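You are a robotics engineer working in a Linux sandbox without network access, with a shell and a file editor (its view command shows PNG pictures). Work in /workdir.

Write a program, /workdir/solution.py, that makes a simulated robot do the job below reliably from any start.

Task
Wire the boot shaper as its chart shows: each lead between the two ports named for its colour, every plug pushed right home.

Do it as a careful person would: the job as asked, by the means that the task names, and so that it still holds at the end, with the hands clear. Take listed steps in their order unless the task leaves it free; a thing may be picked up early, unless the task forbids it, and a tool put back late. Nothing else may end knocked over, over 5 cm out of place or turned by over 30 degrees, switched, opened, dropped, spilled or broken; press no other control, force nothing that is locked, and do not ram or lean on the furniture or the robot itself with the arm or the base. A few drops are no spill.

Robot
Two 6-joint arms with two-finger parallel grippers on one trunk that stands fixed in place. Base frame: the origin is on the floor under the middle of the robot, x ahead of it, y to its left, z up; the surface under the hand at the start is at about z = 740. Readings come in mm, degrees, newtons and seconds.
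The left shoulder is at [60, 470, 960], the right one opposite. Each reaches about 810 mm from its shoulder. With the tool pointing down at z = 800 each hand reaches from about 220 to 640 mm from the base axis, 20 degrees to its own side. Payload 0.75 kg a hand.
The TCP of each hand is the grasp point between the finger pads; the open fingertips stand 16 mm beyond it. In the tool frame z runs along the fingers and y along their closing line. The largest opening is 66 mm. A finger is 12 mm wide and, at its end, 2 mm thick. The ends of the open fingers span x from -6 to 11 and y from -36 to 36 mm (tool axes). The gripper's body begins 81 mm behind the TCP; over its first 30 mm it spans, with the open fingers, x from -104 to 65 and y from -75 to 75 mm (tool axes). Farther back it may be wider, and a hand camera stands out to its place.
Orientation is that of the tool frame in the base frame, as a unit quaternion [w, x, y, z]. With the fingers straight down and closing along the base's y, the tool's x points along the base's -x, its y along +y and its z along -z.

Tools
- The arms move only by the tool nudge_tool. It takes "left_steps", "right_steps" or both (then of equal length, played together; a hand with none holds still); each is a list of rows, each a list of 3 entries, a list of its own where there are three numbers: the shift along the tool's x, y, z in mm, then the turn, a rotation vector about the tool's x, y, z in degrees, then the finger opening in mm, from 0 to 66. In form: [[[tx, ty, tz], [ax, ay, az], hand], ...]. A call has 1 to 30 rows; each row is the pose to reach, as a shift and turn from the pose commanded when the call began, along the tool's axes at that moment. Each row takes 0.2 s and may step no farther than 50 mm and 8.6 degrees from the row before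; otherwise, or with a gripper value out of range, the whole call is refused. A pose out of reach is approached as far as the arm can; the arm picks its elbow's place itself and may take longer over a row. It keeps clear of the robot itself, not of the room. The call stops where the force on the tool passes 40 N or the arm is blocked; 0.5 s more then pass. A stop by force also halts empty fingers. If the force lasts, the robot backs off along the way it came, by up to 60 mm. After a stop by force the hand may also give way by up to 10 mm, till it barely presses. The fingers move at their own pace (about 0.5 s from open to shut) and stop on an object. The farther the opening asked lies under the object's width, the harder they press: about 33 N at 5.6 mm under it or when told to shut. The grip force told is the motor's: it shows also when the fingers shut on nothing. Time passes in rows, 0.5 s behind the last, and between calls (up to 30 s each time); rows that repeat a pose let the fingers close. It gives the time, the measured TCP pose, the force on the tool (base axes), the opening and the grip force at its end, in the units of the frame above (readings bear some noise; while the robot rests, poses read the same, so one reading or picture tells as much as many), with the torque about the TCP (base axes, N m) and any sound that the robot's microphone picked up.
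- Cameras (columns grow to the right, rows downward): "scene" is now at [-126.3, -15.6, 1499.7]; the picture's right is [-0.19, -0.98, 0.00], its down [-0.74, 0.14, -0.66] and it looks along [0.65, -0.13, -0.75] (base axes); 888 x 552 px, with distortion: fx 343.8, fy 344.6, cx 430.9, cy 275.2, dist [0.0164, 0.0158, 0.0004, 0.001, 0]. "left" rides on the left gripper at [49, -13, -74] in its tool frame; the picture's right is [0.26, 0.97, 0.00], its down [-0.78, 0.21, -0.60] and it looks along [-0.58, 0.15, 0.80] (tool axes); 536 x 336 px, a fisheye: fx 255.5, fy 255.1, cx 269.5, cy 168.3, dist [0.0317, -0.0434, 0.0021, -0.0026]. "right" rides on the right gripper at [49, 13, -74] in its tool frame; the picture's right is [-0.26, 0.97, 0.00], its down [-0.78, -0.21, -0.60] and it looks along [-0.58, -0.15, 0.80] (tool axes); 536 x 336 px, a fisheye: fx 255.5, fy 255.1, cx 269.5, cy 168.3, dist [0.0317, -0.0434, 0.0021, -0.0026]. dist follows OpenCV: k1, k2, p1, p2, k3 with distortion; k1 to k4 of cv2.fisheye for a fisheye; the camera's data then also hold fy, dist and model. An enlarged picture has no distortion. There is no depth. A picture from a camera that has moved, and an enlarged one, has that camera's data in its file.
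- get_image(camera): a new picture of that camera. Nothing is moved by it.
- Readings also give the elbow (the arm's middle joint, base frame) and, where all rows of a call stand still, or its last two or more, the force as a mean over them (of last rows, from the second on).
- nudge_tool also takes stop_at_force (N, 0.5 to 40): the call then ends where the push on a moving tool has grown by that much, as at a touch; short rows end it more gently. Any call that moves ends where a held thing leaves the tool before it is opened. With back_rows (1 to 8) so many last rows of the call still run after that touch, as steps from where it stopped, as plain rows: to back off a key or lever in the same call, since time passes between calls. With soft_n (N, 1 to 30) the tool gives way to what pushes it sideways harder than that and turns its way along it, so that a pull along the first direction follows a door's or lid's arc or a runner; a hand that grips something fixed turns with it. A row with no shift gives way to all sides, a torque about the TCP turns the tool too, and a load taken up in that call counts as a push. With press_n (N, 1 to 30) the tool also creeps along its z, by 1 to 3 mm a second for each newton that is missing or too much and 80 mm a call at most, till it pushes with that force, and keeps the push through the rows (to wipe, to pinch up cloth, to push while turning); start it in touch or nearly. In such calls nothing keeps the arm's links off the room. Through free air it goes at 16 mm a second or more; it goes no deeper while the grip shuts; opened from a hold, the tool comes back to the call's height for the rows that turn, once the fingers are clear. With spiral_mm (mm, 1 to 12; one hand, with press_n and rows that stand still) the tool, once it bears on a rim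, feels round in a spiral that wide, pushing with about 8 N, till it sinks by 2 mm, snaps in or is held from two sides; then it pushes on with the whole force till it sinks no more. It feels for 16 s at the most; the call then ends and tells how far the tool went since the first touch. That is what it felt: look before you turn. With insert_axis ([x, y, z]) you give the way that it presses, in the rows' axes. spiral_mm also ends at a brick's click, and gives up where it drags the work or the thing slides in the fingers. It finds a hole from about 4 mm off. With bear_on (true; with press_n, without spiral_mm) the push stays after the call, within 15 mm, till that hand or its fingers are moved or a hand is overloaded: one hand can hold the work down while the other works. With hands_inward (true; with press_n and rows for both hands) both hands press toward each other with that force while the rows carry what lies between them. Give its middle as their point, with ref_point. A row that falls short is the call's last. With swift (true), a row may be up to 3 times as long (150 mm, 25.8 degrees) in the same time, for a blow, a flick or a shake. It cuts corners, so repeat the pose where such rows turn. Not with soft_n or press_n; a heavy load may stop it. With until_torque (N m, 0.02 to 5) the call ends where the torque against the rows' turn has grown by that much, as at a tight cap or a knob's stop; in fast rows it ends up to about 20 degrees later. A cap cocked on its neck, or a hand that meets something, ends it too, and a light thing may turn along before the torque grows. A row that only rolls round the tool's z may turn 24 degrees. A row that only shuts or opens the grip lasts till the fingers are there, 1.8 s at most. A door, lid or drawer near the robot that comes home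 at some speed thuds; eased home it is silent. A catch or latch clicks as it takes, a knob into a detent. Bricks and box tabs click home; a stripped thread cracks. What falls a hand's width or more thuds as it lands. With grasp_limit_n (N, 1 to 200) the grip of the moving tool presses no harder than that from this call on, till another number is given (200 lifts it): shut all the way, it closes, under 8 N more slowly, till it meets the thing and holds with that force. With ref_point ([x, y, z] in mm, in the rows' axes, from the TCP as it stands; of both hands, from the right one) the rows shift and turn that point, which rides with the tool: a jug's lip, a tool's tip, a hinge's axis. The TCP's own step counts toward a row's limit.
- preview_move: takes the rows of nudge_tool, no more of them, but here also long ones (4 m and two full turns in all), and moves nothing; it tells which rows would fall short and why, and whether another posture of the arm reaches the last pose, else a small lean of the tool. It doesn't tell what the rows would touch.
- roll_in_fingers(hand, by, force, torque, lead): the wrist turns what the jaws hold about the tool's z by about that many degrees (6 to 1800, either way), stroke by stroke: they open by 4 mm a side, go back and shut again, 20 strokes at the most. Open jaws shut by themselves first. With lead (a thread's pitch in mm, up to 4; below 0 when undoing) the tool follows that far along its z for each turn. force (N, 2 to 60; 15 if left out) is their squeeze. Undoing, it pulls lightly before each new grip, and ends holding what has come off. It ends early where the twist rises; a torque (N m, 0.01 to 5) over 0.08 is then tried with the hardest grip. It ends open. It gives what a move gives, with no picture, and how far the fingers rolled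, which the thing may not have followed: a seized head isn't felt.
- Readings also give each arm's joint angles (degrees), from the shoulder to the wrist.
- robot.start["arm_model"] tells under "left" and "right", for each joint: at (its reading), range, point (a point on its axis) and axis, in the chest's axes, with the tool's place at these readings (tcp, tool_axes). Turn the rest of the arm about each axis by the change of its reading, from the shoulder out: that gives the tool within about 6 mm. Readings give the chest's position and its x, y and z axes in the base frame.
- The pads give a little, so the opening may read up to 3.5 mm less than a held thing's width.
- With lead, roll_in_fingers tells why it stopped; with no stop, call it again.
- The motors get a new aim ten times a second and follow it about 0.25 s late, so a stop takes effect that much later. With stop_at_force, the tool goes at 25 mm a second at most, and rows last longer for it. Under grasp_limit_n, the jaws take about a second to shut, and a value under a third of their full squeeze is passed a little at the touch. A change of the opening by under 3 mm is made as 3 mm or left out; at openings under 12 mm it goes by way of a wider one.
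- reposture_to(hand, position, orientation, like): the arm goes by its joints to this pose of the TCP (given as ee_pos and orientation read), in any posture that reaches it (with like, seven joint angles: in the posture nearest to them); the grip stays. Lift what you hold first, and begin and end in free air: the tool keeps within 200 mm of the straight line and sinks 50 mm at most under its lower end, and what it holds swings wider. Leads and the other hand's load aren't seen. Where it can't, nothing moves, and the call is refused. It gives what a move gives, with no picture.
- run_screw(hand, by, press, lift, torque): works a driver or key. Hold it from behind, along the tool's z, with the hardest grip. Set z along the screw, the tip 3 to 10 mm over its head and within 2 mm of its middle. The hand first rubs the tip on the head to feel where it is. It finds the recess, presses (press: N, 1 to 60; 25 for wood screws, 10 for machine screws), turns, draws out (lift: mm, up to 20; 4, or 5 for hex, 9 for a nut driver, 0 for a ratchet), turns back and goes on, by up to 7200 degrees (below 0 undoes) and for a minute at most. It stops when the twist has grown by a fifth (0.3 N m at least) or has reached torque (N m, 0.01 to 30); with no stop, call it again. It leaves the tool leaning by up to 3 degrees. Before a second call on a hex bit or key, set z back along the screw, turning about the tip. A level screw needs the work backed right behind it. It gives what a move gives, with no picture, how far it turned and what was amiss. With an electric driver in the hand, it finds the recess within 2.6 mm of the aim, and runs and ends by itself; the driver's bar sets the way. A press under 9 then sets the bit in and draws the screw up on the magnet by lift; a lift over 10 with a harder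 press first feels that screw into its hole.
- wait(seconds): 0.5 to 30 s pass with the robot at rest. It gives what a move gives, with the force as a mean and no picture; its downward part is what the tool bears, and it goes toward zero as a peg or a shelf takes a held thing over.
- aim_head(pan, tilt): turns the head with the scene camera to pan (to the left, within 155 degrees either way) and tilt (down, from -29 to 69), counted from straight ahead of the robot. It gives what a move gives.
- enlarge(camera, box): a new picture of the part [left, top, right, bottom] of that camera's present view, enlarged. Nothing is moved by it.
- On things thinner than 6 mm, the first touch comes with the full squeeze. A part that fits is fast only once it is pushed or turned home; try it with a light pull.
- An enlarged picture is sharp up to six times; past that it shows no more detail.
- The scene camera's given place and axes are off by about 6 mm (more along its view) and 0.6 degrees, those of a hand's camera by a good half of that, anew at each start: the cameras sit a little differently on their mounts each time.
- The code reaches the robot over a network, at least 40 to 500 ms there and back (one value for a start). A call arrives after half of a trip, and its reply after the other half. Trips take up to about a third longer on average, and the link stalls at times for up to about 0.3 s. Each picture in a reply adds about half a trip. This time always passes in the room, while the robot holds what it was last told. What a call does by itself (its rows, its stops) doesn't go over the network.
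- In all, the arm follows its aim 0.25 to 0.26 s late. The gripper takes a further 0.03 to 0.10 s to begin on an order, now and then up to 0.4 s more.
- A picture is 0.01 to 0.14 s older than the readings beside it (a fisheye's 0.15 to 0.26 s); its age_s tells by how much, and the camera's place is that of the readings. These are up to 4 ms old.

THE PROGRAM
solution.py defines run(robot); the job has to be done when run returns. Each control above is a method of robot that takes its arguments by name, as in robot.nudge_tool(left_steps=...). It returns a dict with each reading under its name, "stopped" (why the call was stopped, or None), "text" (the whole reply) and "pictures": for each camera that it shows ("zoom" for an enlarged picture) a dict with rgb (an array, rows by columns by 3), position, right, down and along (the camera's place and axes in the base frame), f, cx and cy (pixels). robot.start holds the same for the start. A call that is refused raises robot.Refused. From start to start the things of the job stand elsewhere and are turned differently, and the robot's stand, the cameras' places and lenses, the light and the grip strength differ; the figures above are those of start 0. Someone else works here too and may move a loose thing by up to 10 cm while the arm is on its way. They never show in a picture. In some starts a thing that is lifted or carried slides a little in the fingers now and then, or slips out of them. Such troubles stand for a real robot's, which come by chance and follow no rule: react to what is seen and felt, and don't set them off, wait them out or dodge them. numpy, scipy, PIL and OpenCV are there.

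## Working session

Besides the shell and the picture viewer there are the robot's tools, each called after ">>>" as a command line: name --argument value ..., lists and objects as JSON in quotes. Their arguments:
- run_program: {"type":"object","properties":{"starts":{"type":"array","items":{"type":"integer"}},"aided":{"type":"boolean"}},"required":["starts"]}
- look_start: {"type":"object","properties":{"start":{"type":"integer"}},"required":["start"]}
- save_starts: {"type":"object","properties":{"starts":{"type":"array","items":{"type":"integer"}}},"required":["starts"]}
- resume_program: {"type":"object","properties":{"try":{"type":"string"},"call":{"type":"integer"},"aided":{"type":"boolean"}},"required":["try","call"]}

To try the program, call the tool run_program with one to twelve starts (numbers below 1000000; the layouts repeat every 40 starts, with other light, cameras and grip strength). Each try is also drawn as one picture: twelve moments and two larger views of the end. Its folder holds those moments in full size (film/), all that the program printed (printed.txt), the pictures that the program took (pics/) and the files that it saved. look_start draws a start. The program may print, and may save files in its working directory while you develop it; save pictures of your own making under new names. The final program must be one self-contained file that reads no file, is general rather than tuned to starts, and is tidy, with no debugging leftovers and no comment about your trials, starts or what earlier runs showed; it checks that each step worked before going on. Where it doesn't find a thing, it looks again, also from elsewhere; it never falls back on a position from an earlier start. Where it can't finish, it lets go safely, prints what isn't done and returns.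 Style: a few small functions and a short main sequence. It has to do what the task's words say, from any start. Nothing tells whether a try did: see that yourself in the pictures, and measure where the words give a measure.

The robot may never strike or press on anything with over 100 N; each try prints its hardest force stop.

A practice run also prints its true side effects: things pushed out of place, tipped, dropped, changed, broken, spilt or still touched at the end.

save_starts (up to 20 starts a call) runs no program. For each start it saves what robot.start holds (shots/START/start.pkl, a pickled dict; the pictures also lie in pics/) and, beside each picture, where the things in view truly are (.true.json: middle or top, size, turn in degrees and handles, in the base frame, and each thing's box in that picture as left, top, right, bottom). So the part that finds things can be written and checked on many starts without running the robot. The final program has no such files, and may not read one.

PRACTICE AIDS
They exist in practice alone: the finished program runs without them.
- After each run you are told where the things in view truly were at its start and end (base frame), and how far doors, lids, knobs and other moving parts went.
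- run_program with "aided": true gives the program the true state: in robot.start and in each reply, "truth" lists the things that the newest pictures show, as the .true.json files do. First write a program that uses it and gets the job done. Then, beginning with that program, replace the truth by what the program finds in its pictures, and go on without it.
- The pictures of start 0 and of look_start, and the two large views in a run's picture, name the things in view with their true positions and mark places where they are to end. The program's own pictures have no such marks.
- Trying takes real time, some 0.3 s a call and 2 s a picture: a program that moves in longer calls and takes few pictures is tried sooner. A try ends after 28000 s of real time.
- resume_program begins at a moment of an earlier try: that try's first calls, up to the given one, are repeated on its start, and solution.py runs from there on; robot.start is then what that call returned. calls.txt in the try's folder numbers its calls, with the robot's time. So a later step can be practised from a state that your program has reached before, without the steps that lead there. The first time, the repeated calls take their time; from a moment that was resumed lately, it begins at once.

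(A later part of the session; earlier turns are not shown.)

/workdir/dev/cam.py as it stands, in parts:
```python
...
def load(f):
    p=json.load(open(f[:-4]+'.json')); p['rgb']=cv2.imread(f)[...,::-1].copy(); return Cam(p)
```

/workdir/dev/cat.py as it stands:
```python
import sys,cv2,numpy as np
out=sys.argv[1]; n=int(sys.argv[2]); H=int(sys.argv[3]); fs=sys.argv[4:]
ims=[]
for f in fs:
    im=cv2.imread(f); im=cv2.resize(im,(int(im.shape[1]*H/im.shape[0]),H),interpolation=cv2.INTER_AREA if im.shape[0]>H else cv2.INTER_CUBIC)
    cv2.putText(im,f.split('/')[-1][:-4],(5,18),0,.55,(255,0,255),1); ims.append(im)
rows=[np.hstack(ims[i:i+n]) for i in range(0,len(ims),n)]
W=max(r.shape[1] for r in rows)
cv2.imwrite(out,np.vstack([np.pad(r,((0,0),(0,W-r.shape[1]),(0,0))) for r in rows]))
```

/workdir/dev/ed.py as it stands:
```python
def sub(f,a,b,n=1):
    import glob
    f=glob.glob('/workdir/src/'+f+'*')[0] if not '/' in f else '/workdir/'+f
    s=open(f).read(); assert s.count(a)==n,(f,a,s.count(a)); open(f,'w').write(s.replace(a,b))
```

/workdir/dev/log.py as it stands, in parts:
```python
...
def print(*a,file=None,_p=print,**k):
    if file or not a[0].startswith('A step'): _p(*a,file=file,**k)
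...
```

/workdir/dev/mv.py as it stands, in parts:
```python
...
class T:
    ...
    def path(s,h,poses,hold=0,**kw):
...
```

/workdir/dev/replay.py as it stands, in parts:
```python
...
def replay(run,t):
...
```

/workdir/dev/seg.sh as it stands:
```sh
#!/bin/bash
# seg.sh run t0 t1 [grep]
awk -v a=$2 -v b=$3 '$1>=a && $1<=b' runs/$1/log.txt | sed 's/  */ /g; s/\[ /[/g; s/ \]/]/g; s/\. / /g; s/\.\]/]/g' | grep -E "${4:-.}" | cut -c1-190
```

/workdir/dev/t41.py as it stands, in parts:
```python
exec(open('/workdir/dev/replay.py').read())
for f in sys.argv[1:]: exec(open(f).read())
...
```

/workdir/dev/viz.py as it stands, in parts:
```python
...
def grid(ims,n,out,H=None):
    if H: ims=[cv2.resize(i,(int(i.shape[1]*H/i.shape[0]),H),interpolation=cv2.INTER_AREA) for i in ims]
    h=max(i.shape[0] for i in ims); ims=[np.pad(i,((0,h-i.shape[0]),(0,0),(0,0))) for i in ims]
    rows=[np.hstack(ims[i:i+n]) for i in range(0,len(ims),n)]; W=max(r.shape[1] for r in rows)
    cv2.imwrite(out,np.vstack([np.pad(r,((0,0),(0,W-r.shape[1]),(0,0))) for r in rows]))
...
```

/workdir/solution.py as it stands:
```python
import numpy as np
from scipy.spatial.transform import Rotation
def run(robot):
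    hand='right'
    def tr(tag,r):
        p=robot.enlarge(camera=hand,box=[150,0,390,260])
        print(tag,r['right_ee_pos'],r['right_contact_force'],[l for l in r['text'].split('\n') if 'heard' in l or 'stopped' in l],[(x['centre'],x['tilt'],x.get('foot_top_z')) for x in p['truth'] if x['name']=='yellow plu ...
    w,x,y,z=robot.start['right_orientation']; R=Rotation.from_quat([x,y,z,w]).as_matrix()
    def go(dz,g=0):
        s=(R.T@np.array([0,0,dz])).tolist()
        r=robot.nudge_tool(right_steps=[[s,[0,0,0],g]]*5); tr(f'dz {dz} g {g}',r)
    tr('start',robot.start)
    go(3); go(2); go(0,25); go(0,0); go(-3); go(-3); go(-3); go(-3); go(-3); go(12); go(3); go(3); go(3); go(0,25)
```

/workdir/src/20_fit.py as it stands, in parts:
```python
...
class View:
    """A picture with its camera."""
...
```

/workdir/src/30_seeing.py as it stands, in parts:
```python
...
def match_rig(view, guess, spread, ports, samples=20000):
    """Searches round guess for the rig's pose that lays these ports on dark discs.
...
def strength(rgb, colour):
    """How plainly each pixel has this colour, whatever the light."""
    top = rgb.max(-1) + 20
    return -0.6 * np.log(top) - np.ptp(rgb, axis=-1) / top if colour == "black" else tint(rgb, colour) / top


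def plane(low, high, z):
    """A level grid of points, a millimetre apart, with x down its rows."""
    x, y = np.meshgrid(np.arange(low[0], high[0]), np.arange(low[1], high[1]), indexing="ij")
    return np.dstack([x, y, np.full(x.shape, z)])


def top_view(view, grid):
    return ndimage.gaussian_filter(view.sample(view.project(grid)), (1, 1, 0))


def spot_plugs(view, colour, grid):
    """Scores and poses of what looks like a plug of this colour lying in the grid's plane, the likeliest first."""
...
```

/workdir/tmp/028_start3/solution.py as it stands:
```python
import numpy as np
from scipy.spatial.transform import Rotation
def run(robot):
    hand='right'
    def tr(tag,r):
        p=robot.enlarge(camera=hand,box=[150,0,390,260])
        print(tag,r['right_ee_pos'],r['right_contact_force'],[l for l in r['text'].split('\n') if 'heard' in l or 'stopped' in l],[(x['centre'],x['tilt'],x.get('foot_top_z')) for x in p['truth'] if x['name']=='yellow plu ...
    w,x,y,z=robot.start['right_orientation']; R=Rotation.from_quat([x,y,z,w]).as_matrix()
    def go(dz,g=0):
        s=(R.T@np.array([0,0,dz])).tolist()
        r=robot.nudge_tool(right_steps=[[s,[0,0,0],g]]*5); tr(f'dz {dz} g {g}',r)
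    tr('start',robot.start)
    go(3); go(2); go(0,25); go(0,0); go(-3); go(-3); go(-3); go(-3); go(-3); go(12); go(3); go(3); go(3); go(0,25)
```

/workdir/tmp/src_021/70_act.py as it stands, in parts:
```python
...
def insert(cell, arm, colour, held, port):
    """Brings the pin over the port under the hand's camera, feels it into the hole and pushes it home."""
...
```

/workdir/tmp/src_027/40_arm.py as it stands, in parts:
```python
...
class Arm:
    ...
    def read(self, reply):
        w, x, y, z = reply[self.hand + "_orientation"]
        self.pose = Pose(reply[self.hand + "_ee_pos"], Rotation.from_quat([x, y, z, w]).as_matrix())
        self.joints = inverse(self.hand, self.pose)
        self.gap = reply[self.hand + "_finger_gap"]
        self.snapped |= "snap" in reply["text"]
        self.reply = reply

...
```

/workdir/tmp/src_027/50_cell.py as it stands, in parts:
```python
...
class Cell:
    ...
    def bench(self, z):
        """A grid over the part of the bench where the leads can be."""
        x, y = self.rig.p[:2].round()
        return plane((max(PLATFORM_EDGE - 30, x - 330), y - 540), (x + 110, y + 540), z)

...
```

View /workdir/tmp/a.png

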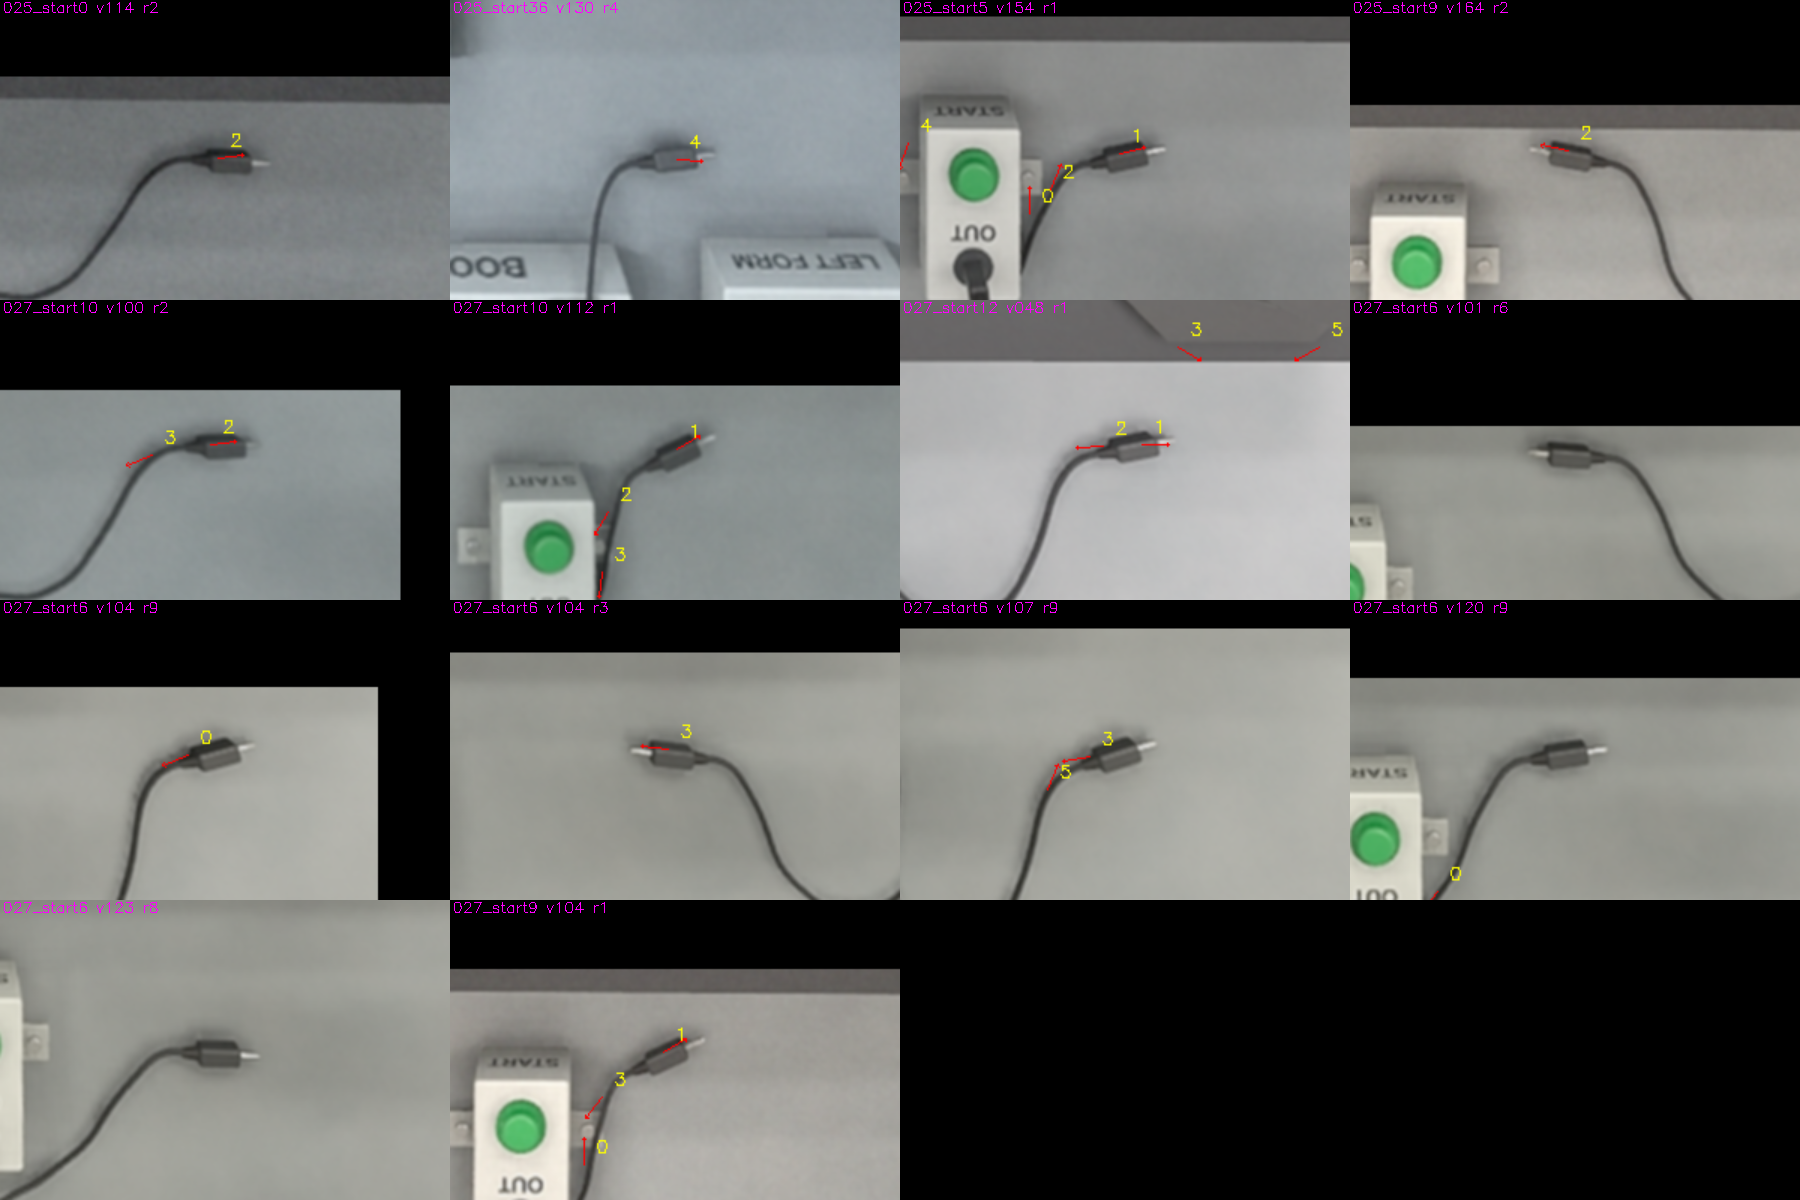

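```bash
cd /workdir && python - <<'EOF'
import sys; sys.path.insert(0,'dev')
from ed import sub
sub('30','''    paint = np.maximum(paint - np.median(paint), 0)
    core''','''    paint = np.maximum(paint - np.median(paint), 0)
    if colour == "black":
        paint = np.clip(3 * paint - 0.25, 0, 0.7)
    core''')
EOF
time python dev/t41.py
```

```text
[36 22  3  0  3  2  1  0  1  1]
real	1m28.598s
user	1m28.369s
sys	0m1.173s
```

View /workdir/tmp/a.png

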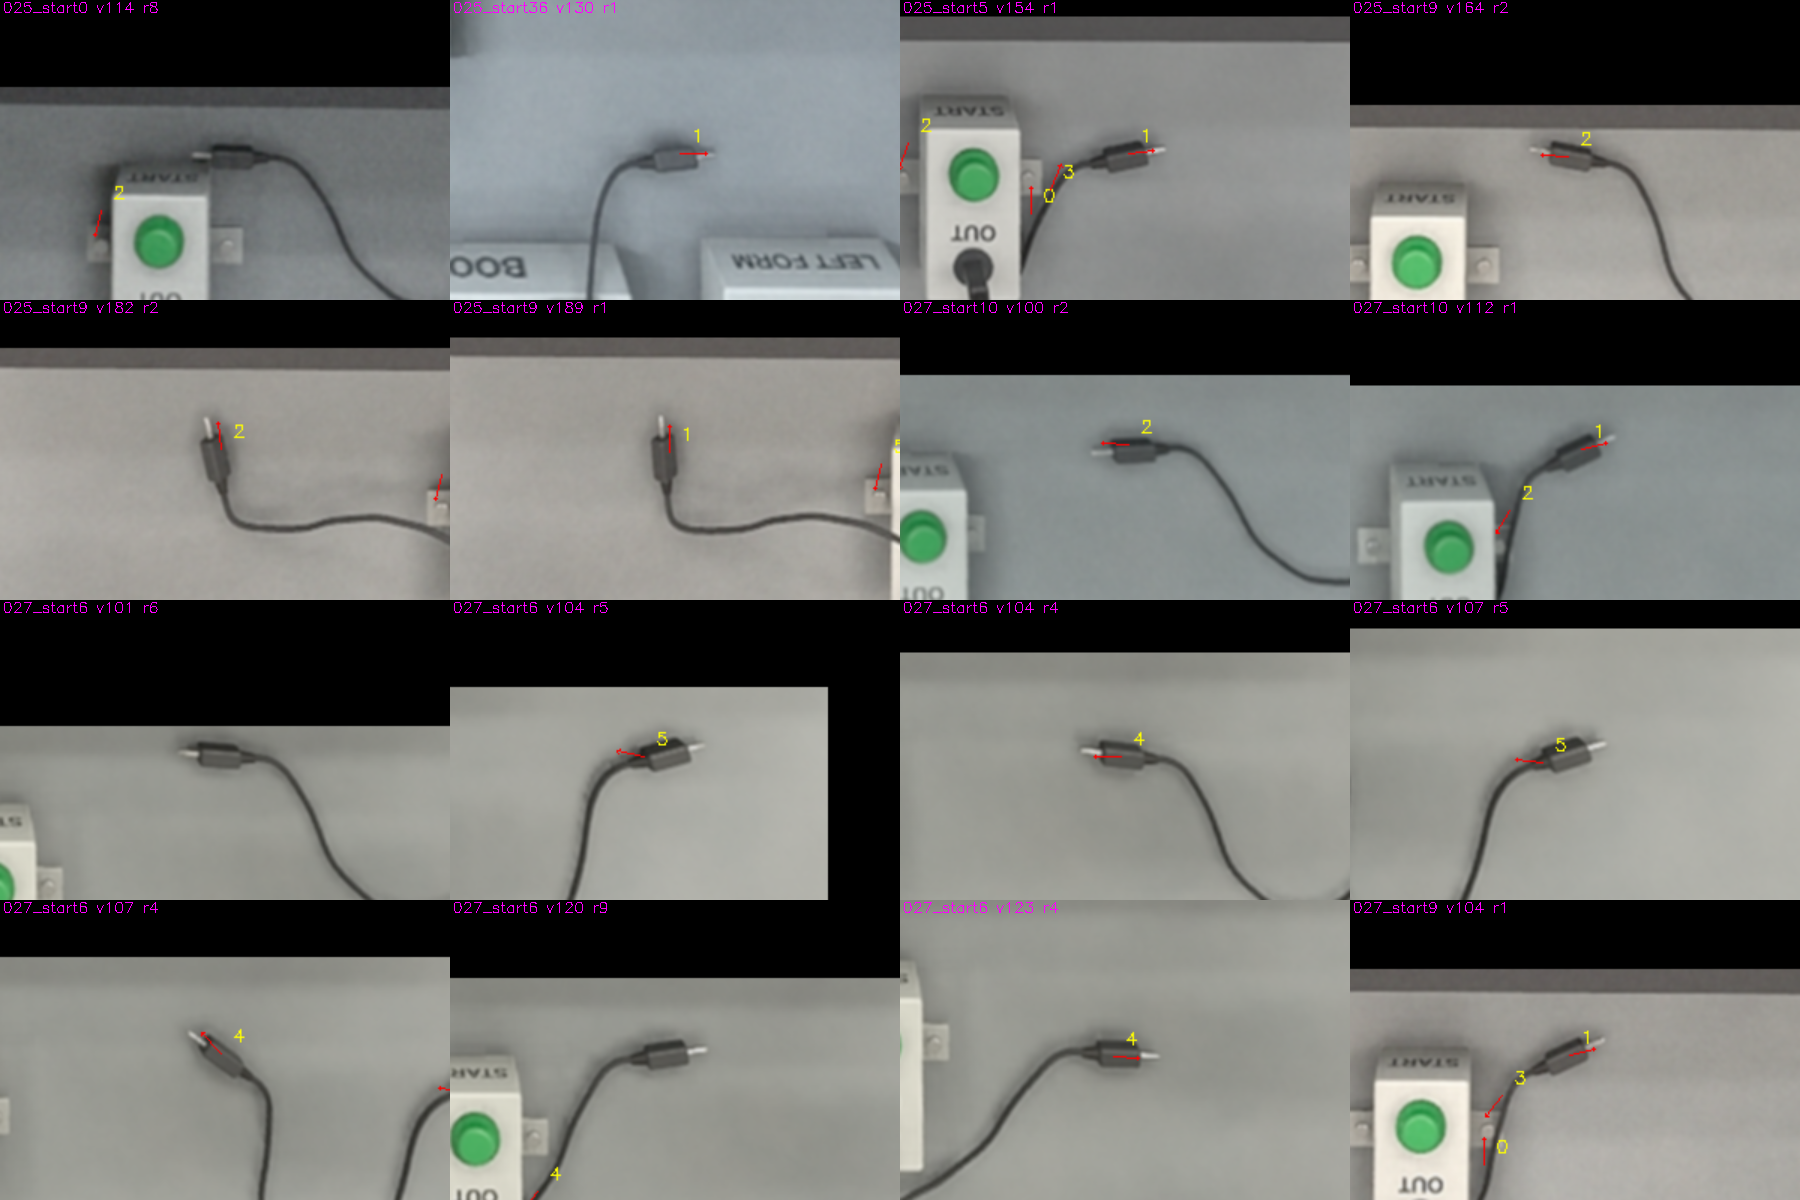

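```bash
cd /workdir && cat > tmp/t.py <<'EOF'
exec(open('/workdir/dev/replay.py').read())
ims=[]
for run,t in (('027_start6',975),('025_start0',945),('027_start8',455)):
    c,col=replay(run,t); g=c.bench(746); rgb=top_view(c.view,g); p=strength(rgb,'black'); p=np.maximum(p-np.median(p),0)
    im=cv2.cvtColor(np.clip(p*400,0,255).astype(np.uint8),cv2.COLOR_GRAY2BGR)
    for k,(s,q) in enumerate(spot_plugs(c.view,'black',g)[:40]):
        u=(q.p-g[0,0])[[1,0]]; cv2.arrowedLine(im,tuple(u.astype(int).tolist()),tuple((u+18*q.R[[1,0],0]).astype(int).tolist()),(0,0,255)); cv2.putText(im,'%.2f'%s,tuple((u+(8,-8)).astype(int).tolist()),0,.4,(0,255,255))
    ims.append(cv2.resize(im,None,fx=1.2,fy=1.2))
grid(ims,1,'tmp/a.png')
EOF
python tmp/t.py
```

```text
(no output)
```

View /workdir/tmp/a.png

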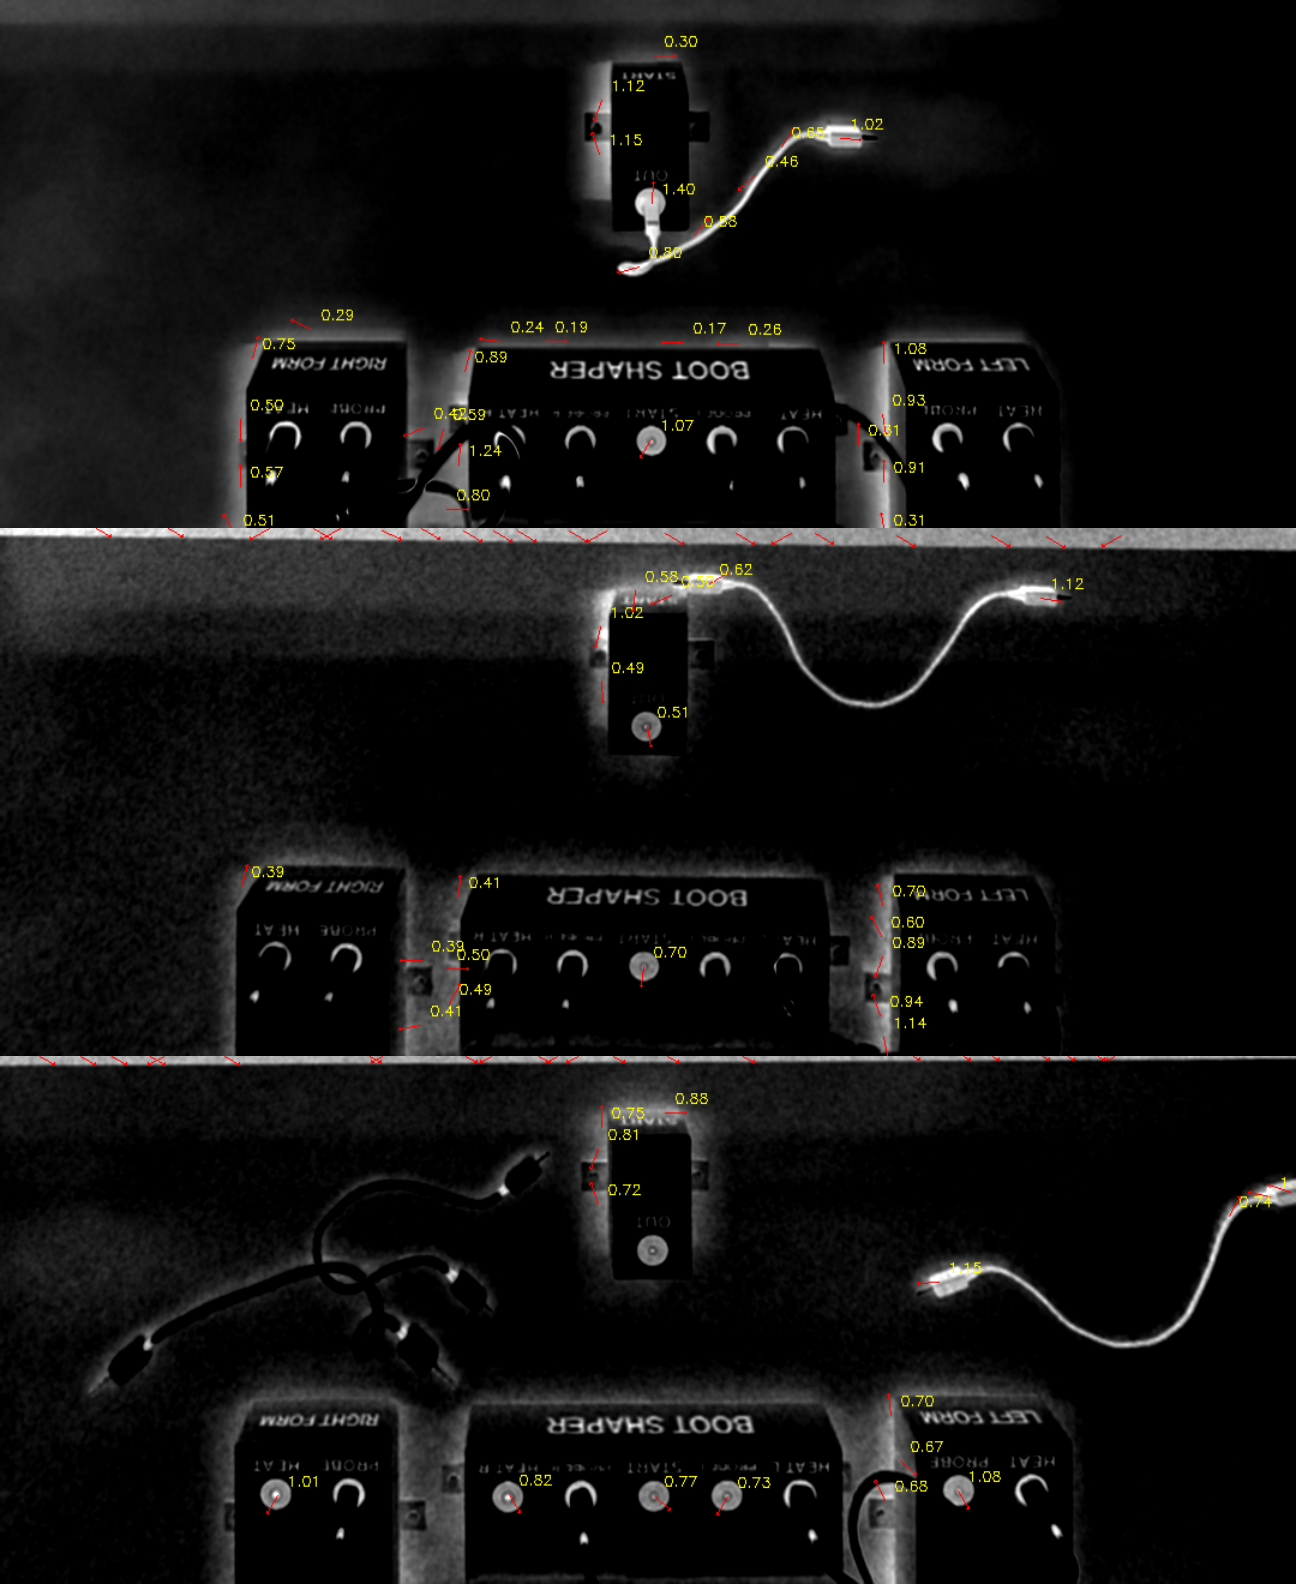

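```bash
cd /workdir && cat > tmp/t.py <<'EOF'
exec(open('/workdir/dev/viz.py').read())
ims=[]
for s in range(40):
    st=pickle.load(open(f'shots/{s}/start.pkl','rb')); v=View(st['pictures']['scene'])
    rig,c=match_rig(v,AHEAD,(60,100,0,0,0,3),sorted(PORTS,key=lambda n:n!='START'),8000)
    T=json.load(open(glob.glob(f'shots/{s}/pics/*scene.true.json')[0]))['things']
    ys=[t['centre'][1]-rig.p[1] for t in T if t['name'].endswith('plug')]
    oth=[(t['name'][:8],int(t['centre'][0]-rig.p[0]),int(t['centre'][1]-rig.p[1])) for t in T if not t['name'].endswith(('plug','lead')) and abs(t['centre'][1]-rig.p[1])<680]
    if max(np.abs(ys))>480 or oth: print(s,rig.p[:2].round(),int(min(ys)),int(max(ys)),oth[:3])
    if s in (8,10,38,20,28,34,21,5):
        g=plane((rig.p[0]-330,rig.p[1]-800),(rig.p[0]+150,rig.p[1]+800),742); im=(255*(top_view(v,g)[...,::-1]/255)**.7).astype(np.uint8).copy()
        for y in (260,1340,200,1400): cv2.line(im,(y,0),(y,480),(0,0,255))
        ims.append(cv2.resize(im[::-1,::-1],None,fx=.55,fy=.55))
grid(ims,2,'tmp/a.png')
EOF
python tmp/t.py
```

```text
3 [538.  -9.] -483 409 []
4 [577.  -1.] -484 393 []
6 [584.  58.] -455 482 []
8 [546. 100.] -495 523 []
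11 [582.  51.] -467 492 []
13 [490.  97.] -498 444 []
15 [594.  64.] -507 295 []
16 [536.  49.] -413 507 []
17 [537.  49.] -423 494 []
20 [526. -50.] -495 434 []
24 [535. -53.] -458 496 []
25 [587.  50.] -409 497 []
26 [582.  -1.] -425 500 []
27 [543.   4.] -515 439 []
28 [593.  -5.] -502 488 []
29 [483.  47.] -379 508 []
31 [545. -50.] -417 488 []
32 [487.  48.] -460 510 []
33 [599.  54.] -427 487 []
34 [539. -37.] -533 414 []
37 [476.  56.] -493 428 []
39 [528.  43.] -431 501 []
```

View /workdir/tmp/a.png

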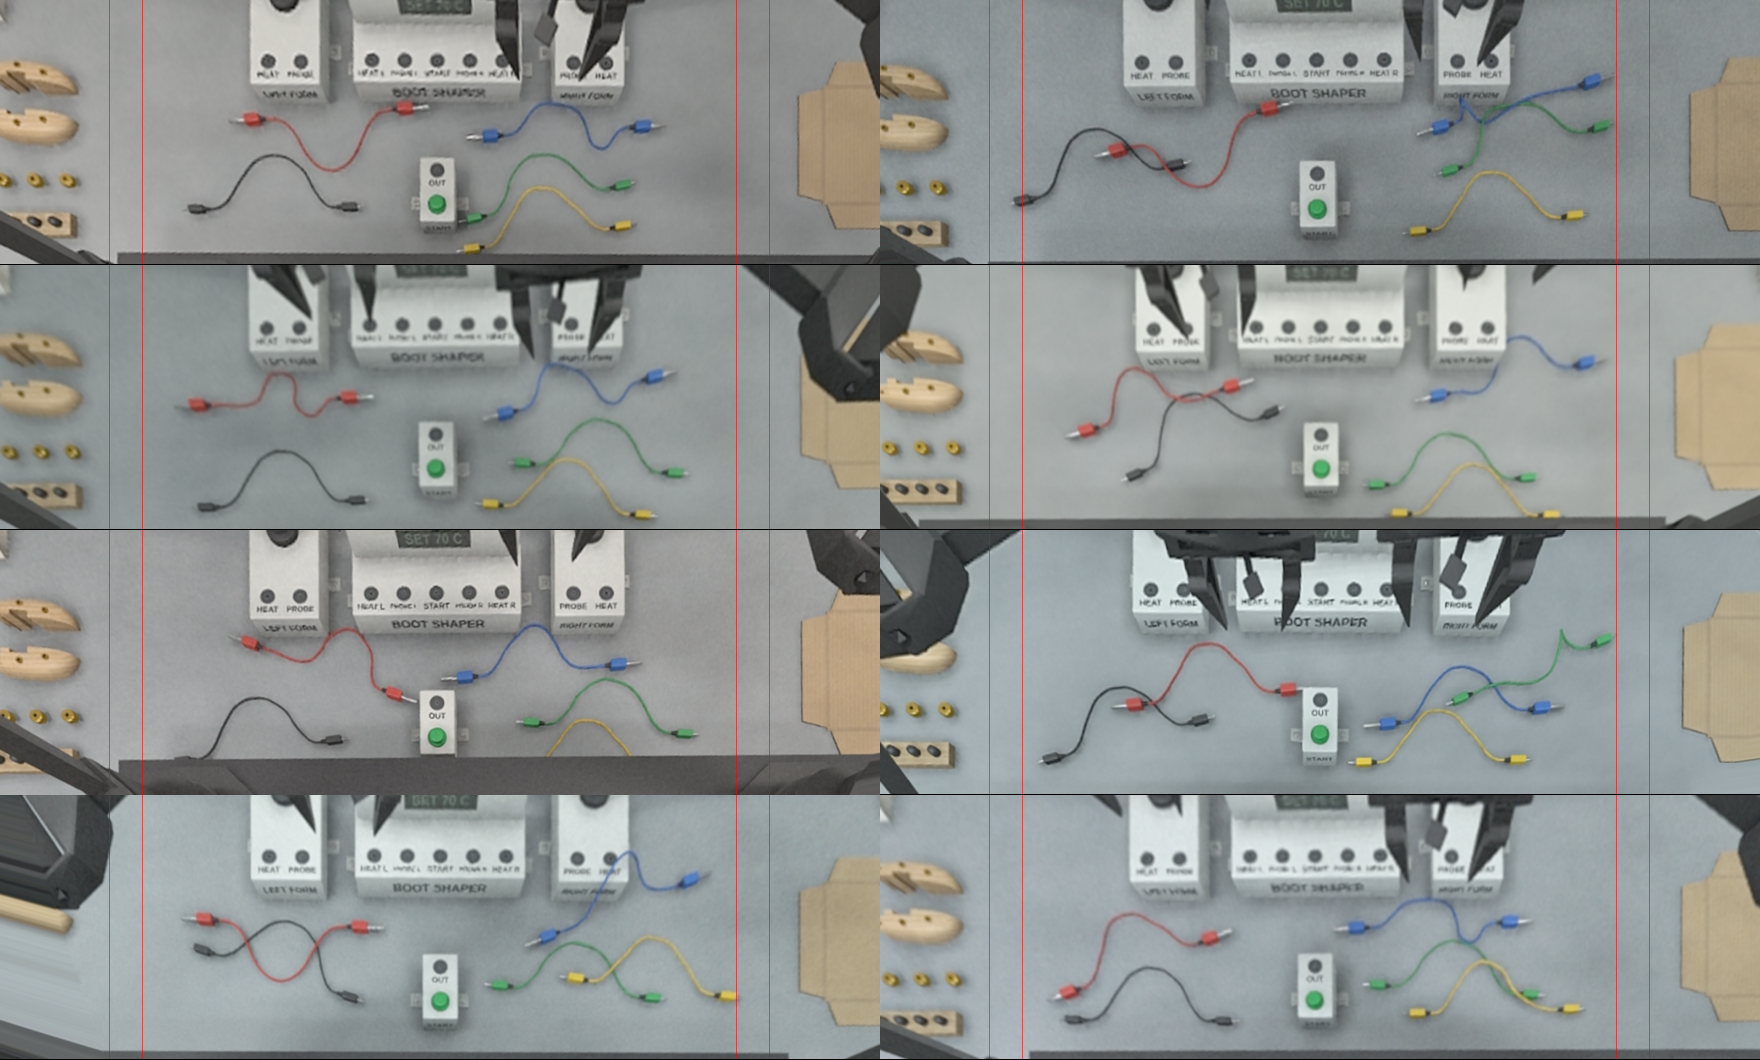

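```bash
cd /workdir && dev/seg.sh 027_start31 140 183 'SURVEY|conf|PLAN|cable' | cut -c1-230; awk '$2>=138 && $2<=145' runs/027_start31/calls.txt; python - <<'EOF'
import glob,json,subprocess
fs=[f for f in sorted(glob.glob('/workdir/runs/027_start31/pics/*.json')) if json.load(open(f))['position'][2]>1400]
for k,f in enumerate(fs[:16]): print(k,f[-13:],json.load(open(f))['f'])
EOF
python dev/cat.py tmp/a.png 2 480 runs/027_start31/v02[5-8]*.jpg
```

```text
 140.4 SURVEY v025 blue (480,-189,748 y96 p0) | true [480, -173, 747]t90 [512, -467, 747]t90
 140.4 conf (509,-466,746 y-72 p0)3.0/0.67 (509,-469,746 y114 p0)1.7/0.45 (480,-189,747 y96 p0)3.9/0.99 (480,-188,747 y-66 p0)2.6/0.60
 140.4 PLAN right CABLE (510,-417,748 y87 p0) t72/180 c0 -> (443,-447,748 y87 p0) 
 152.2 cable v026 None guess (510,-417,748 y87 p0)
 161.3 SURVEY v027 blue (480,-189,748 y96 p0) | true [480, -173, 747]t90 [512, -467, 747]t90
 161.3 conf (509,-466,746 y-72 p0)3.0/0.68 (509,-469,746 y114 p0)1.8/0.45 (480,-189,747 y96 p0)3.9/0.99 (480,-188,747 y-66 p0)2.7/0.60
 161.3 PLAN right CABLE (510,-431,748 y95 p0) t72/180 c13 -> (442,-461,748 y110 p0) 
 173.3 cable v028 None guess (510,-431,748 y95 p0)
 182.6 SURVEY v029 blue (480,-189,748 y96 p0) | true [480, -173, 747]t90 [512, -467, 747]t90
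 182.6 conf (509,-466,746 y-72 p0)3.0/0.67 (509,-469,746 y114 p0)1.7/0.45 (480,-189,747 y96 p0)3.9/0.99 (480,-188,747 y-66 p0)2.6/0.60
 182.6 PLAN right (480,-189,748 y96 p0) t72/0r23 c43 -> (294,-294,748 y148 p-0) 
76 139.6 s nudge_tool
77 140.4 s reposture_to
78 140.5 s enlarge
79 142.4 s enlarge
80 142.8 s enlarge
0 00_scene.json 329.2
1 10_scene.json 329.2
2 011_zoom.json 632.6
3 012_zoom.json 1974.0
4 013_zoom.json 1972.3
5 057_zoom.json 635.3
6 058_zoom.json 1972.3
7 097_zoom.json 637.9
8 098_zoom.json 1975.7
9 099_zoom.json 1972.3
10 108_zoom.json 637.9
11 109_zoom.json 1975.7
12 110_zoom.json 1972.3
13 119_zoom.json 637.9
14 120_zoom.json 1975.7
15 121_zoom.json 1972.3
```

View /workdir/tmp/a.png

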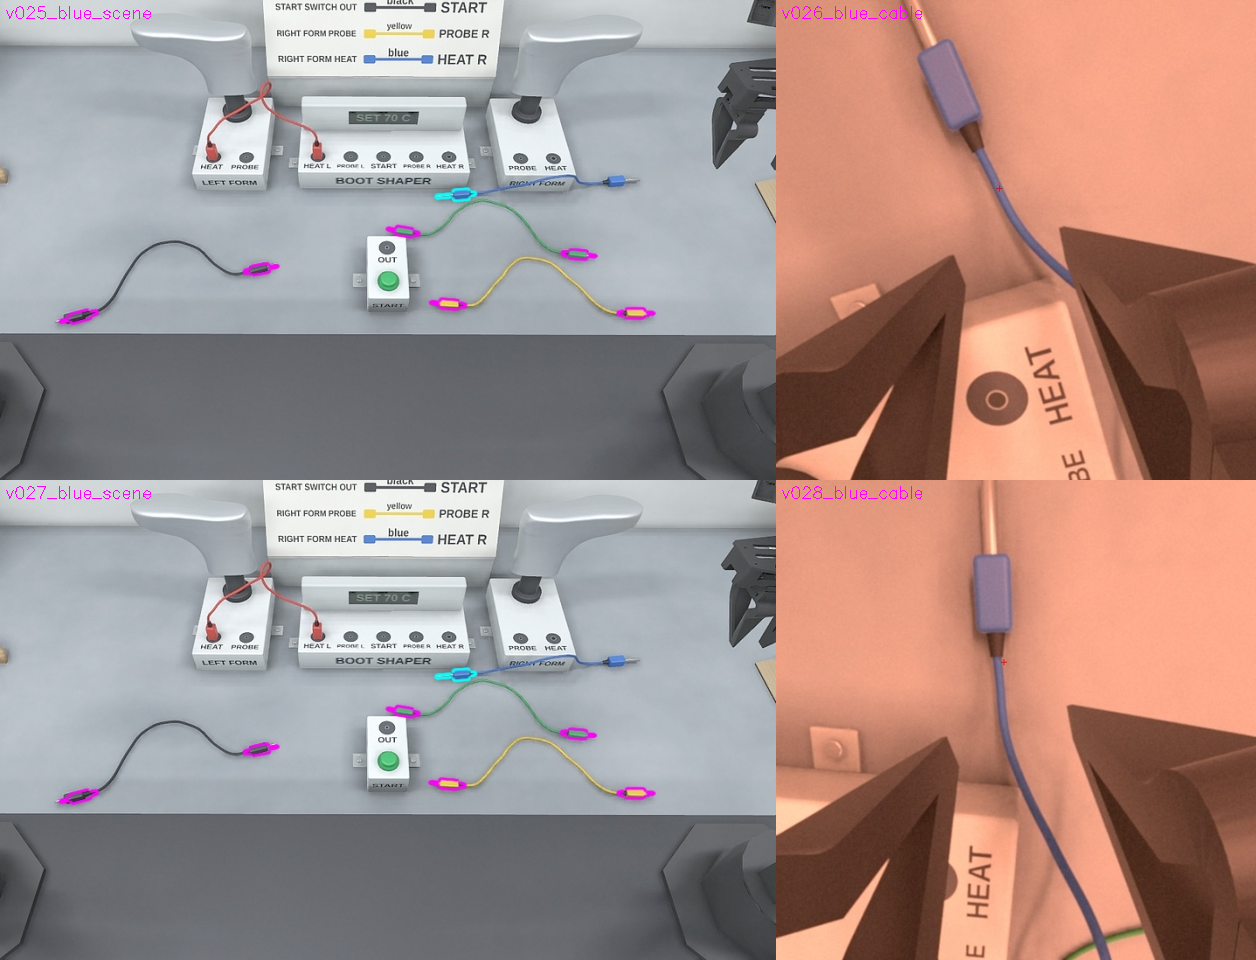

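```bash
cd /workdir && wc -l src/* && cat build.sh
```

```text
   99 src/10_geometry.py
  159 src/20_fit.py
  166 src/30_seeing.py
  187 src/40_arm.py
  186 src/50_cell.py
  254 src/60_plan.py
  252 src/70_act.py
   94 src/90_main.py
 1397 total
#!/bin/bash
# ./build.sh        -> clean solution.py ;  ./build.sh log [extra files] -> with dev logging
cd /workdir
if [ "$1" = log ]; then shift; cat src/*.py dev/log.py "$@" > solution.py; else cat src/*.py > solution.py; fi
python -c "import ast;ast.parse(open('solution.py').read())" && wc -l solution.py
```

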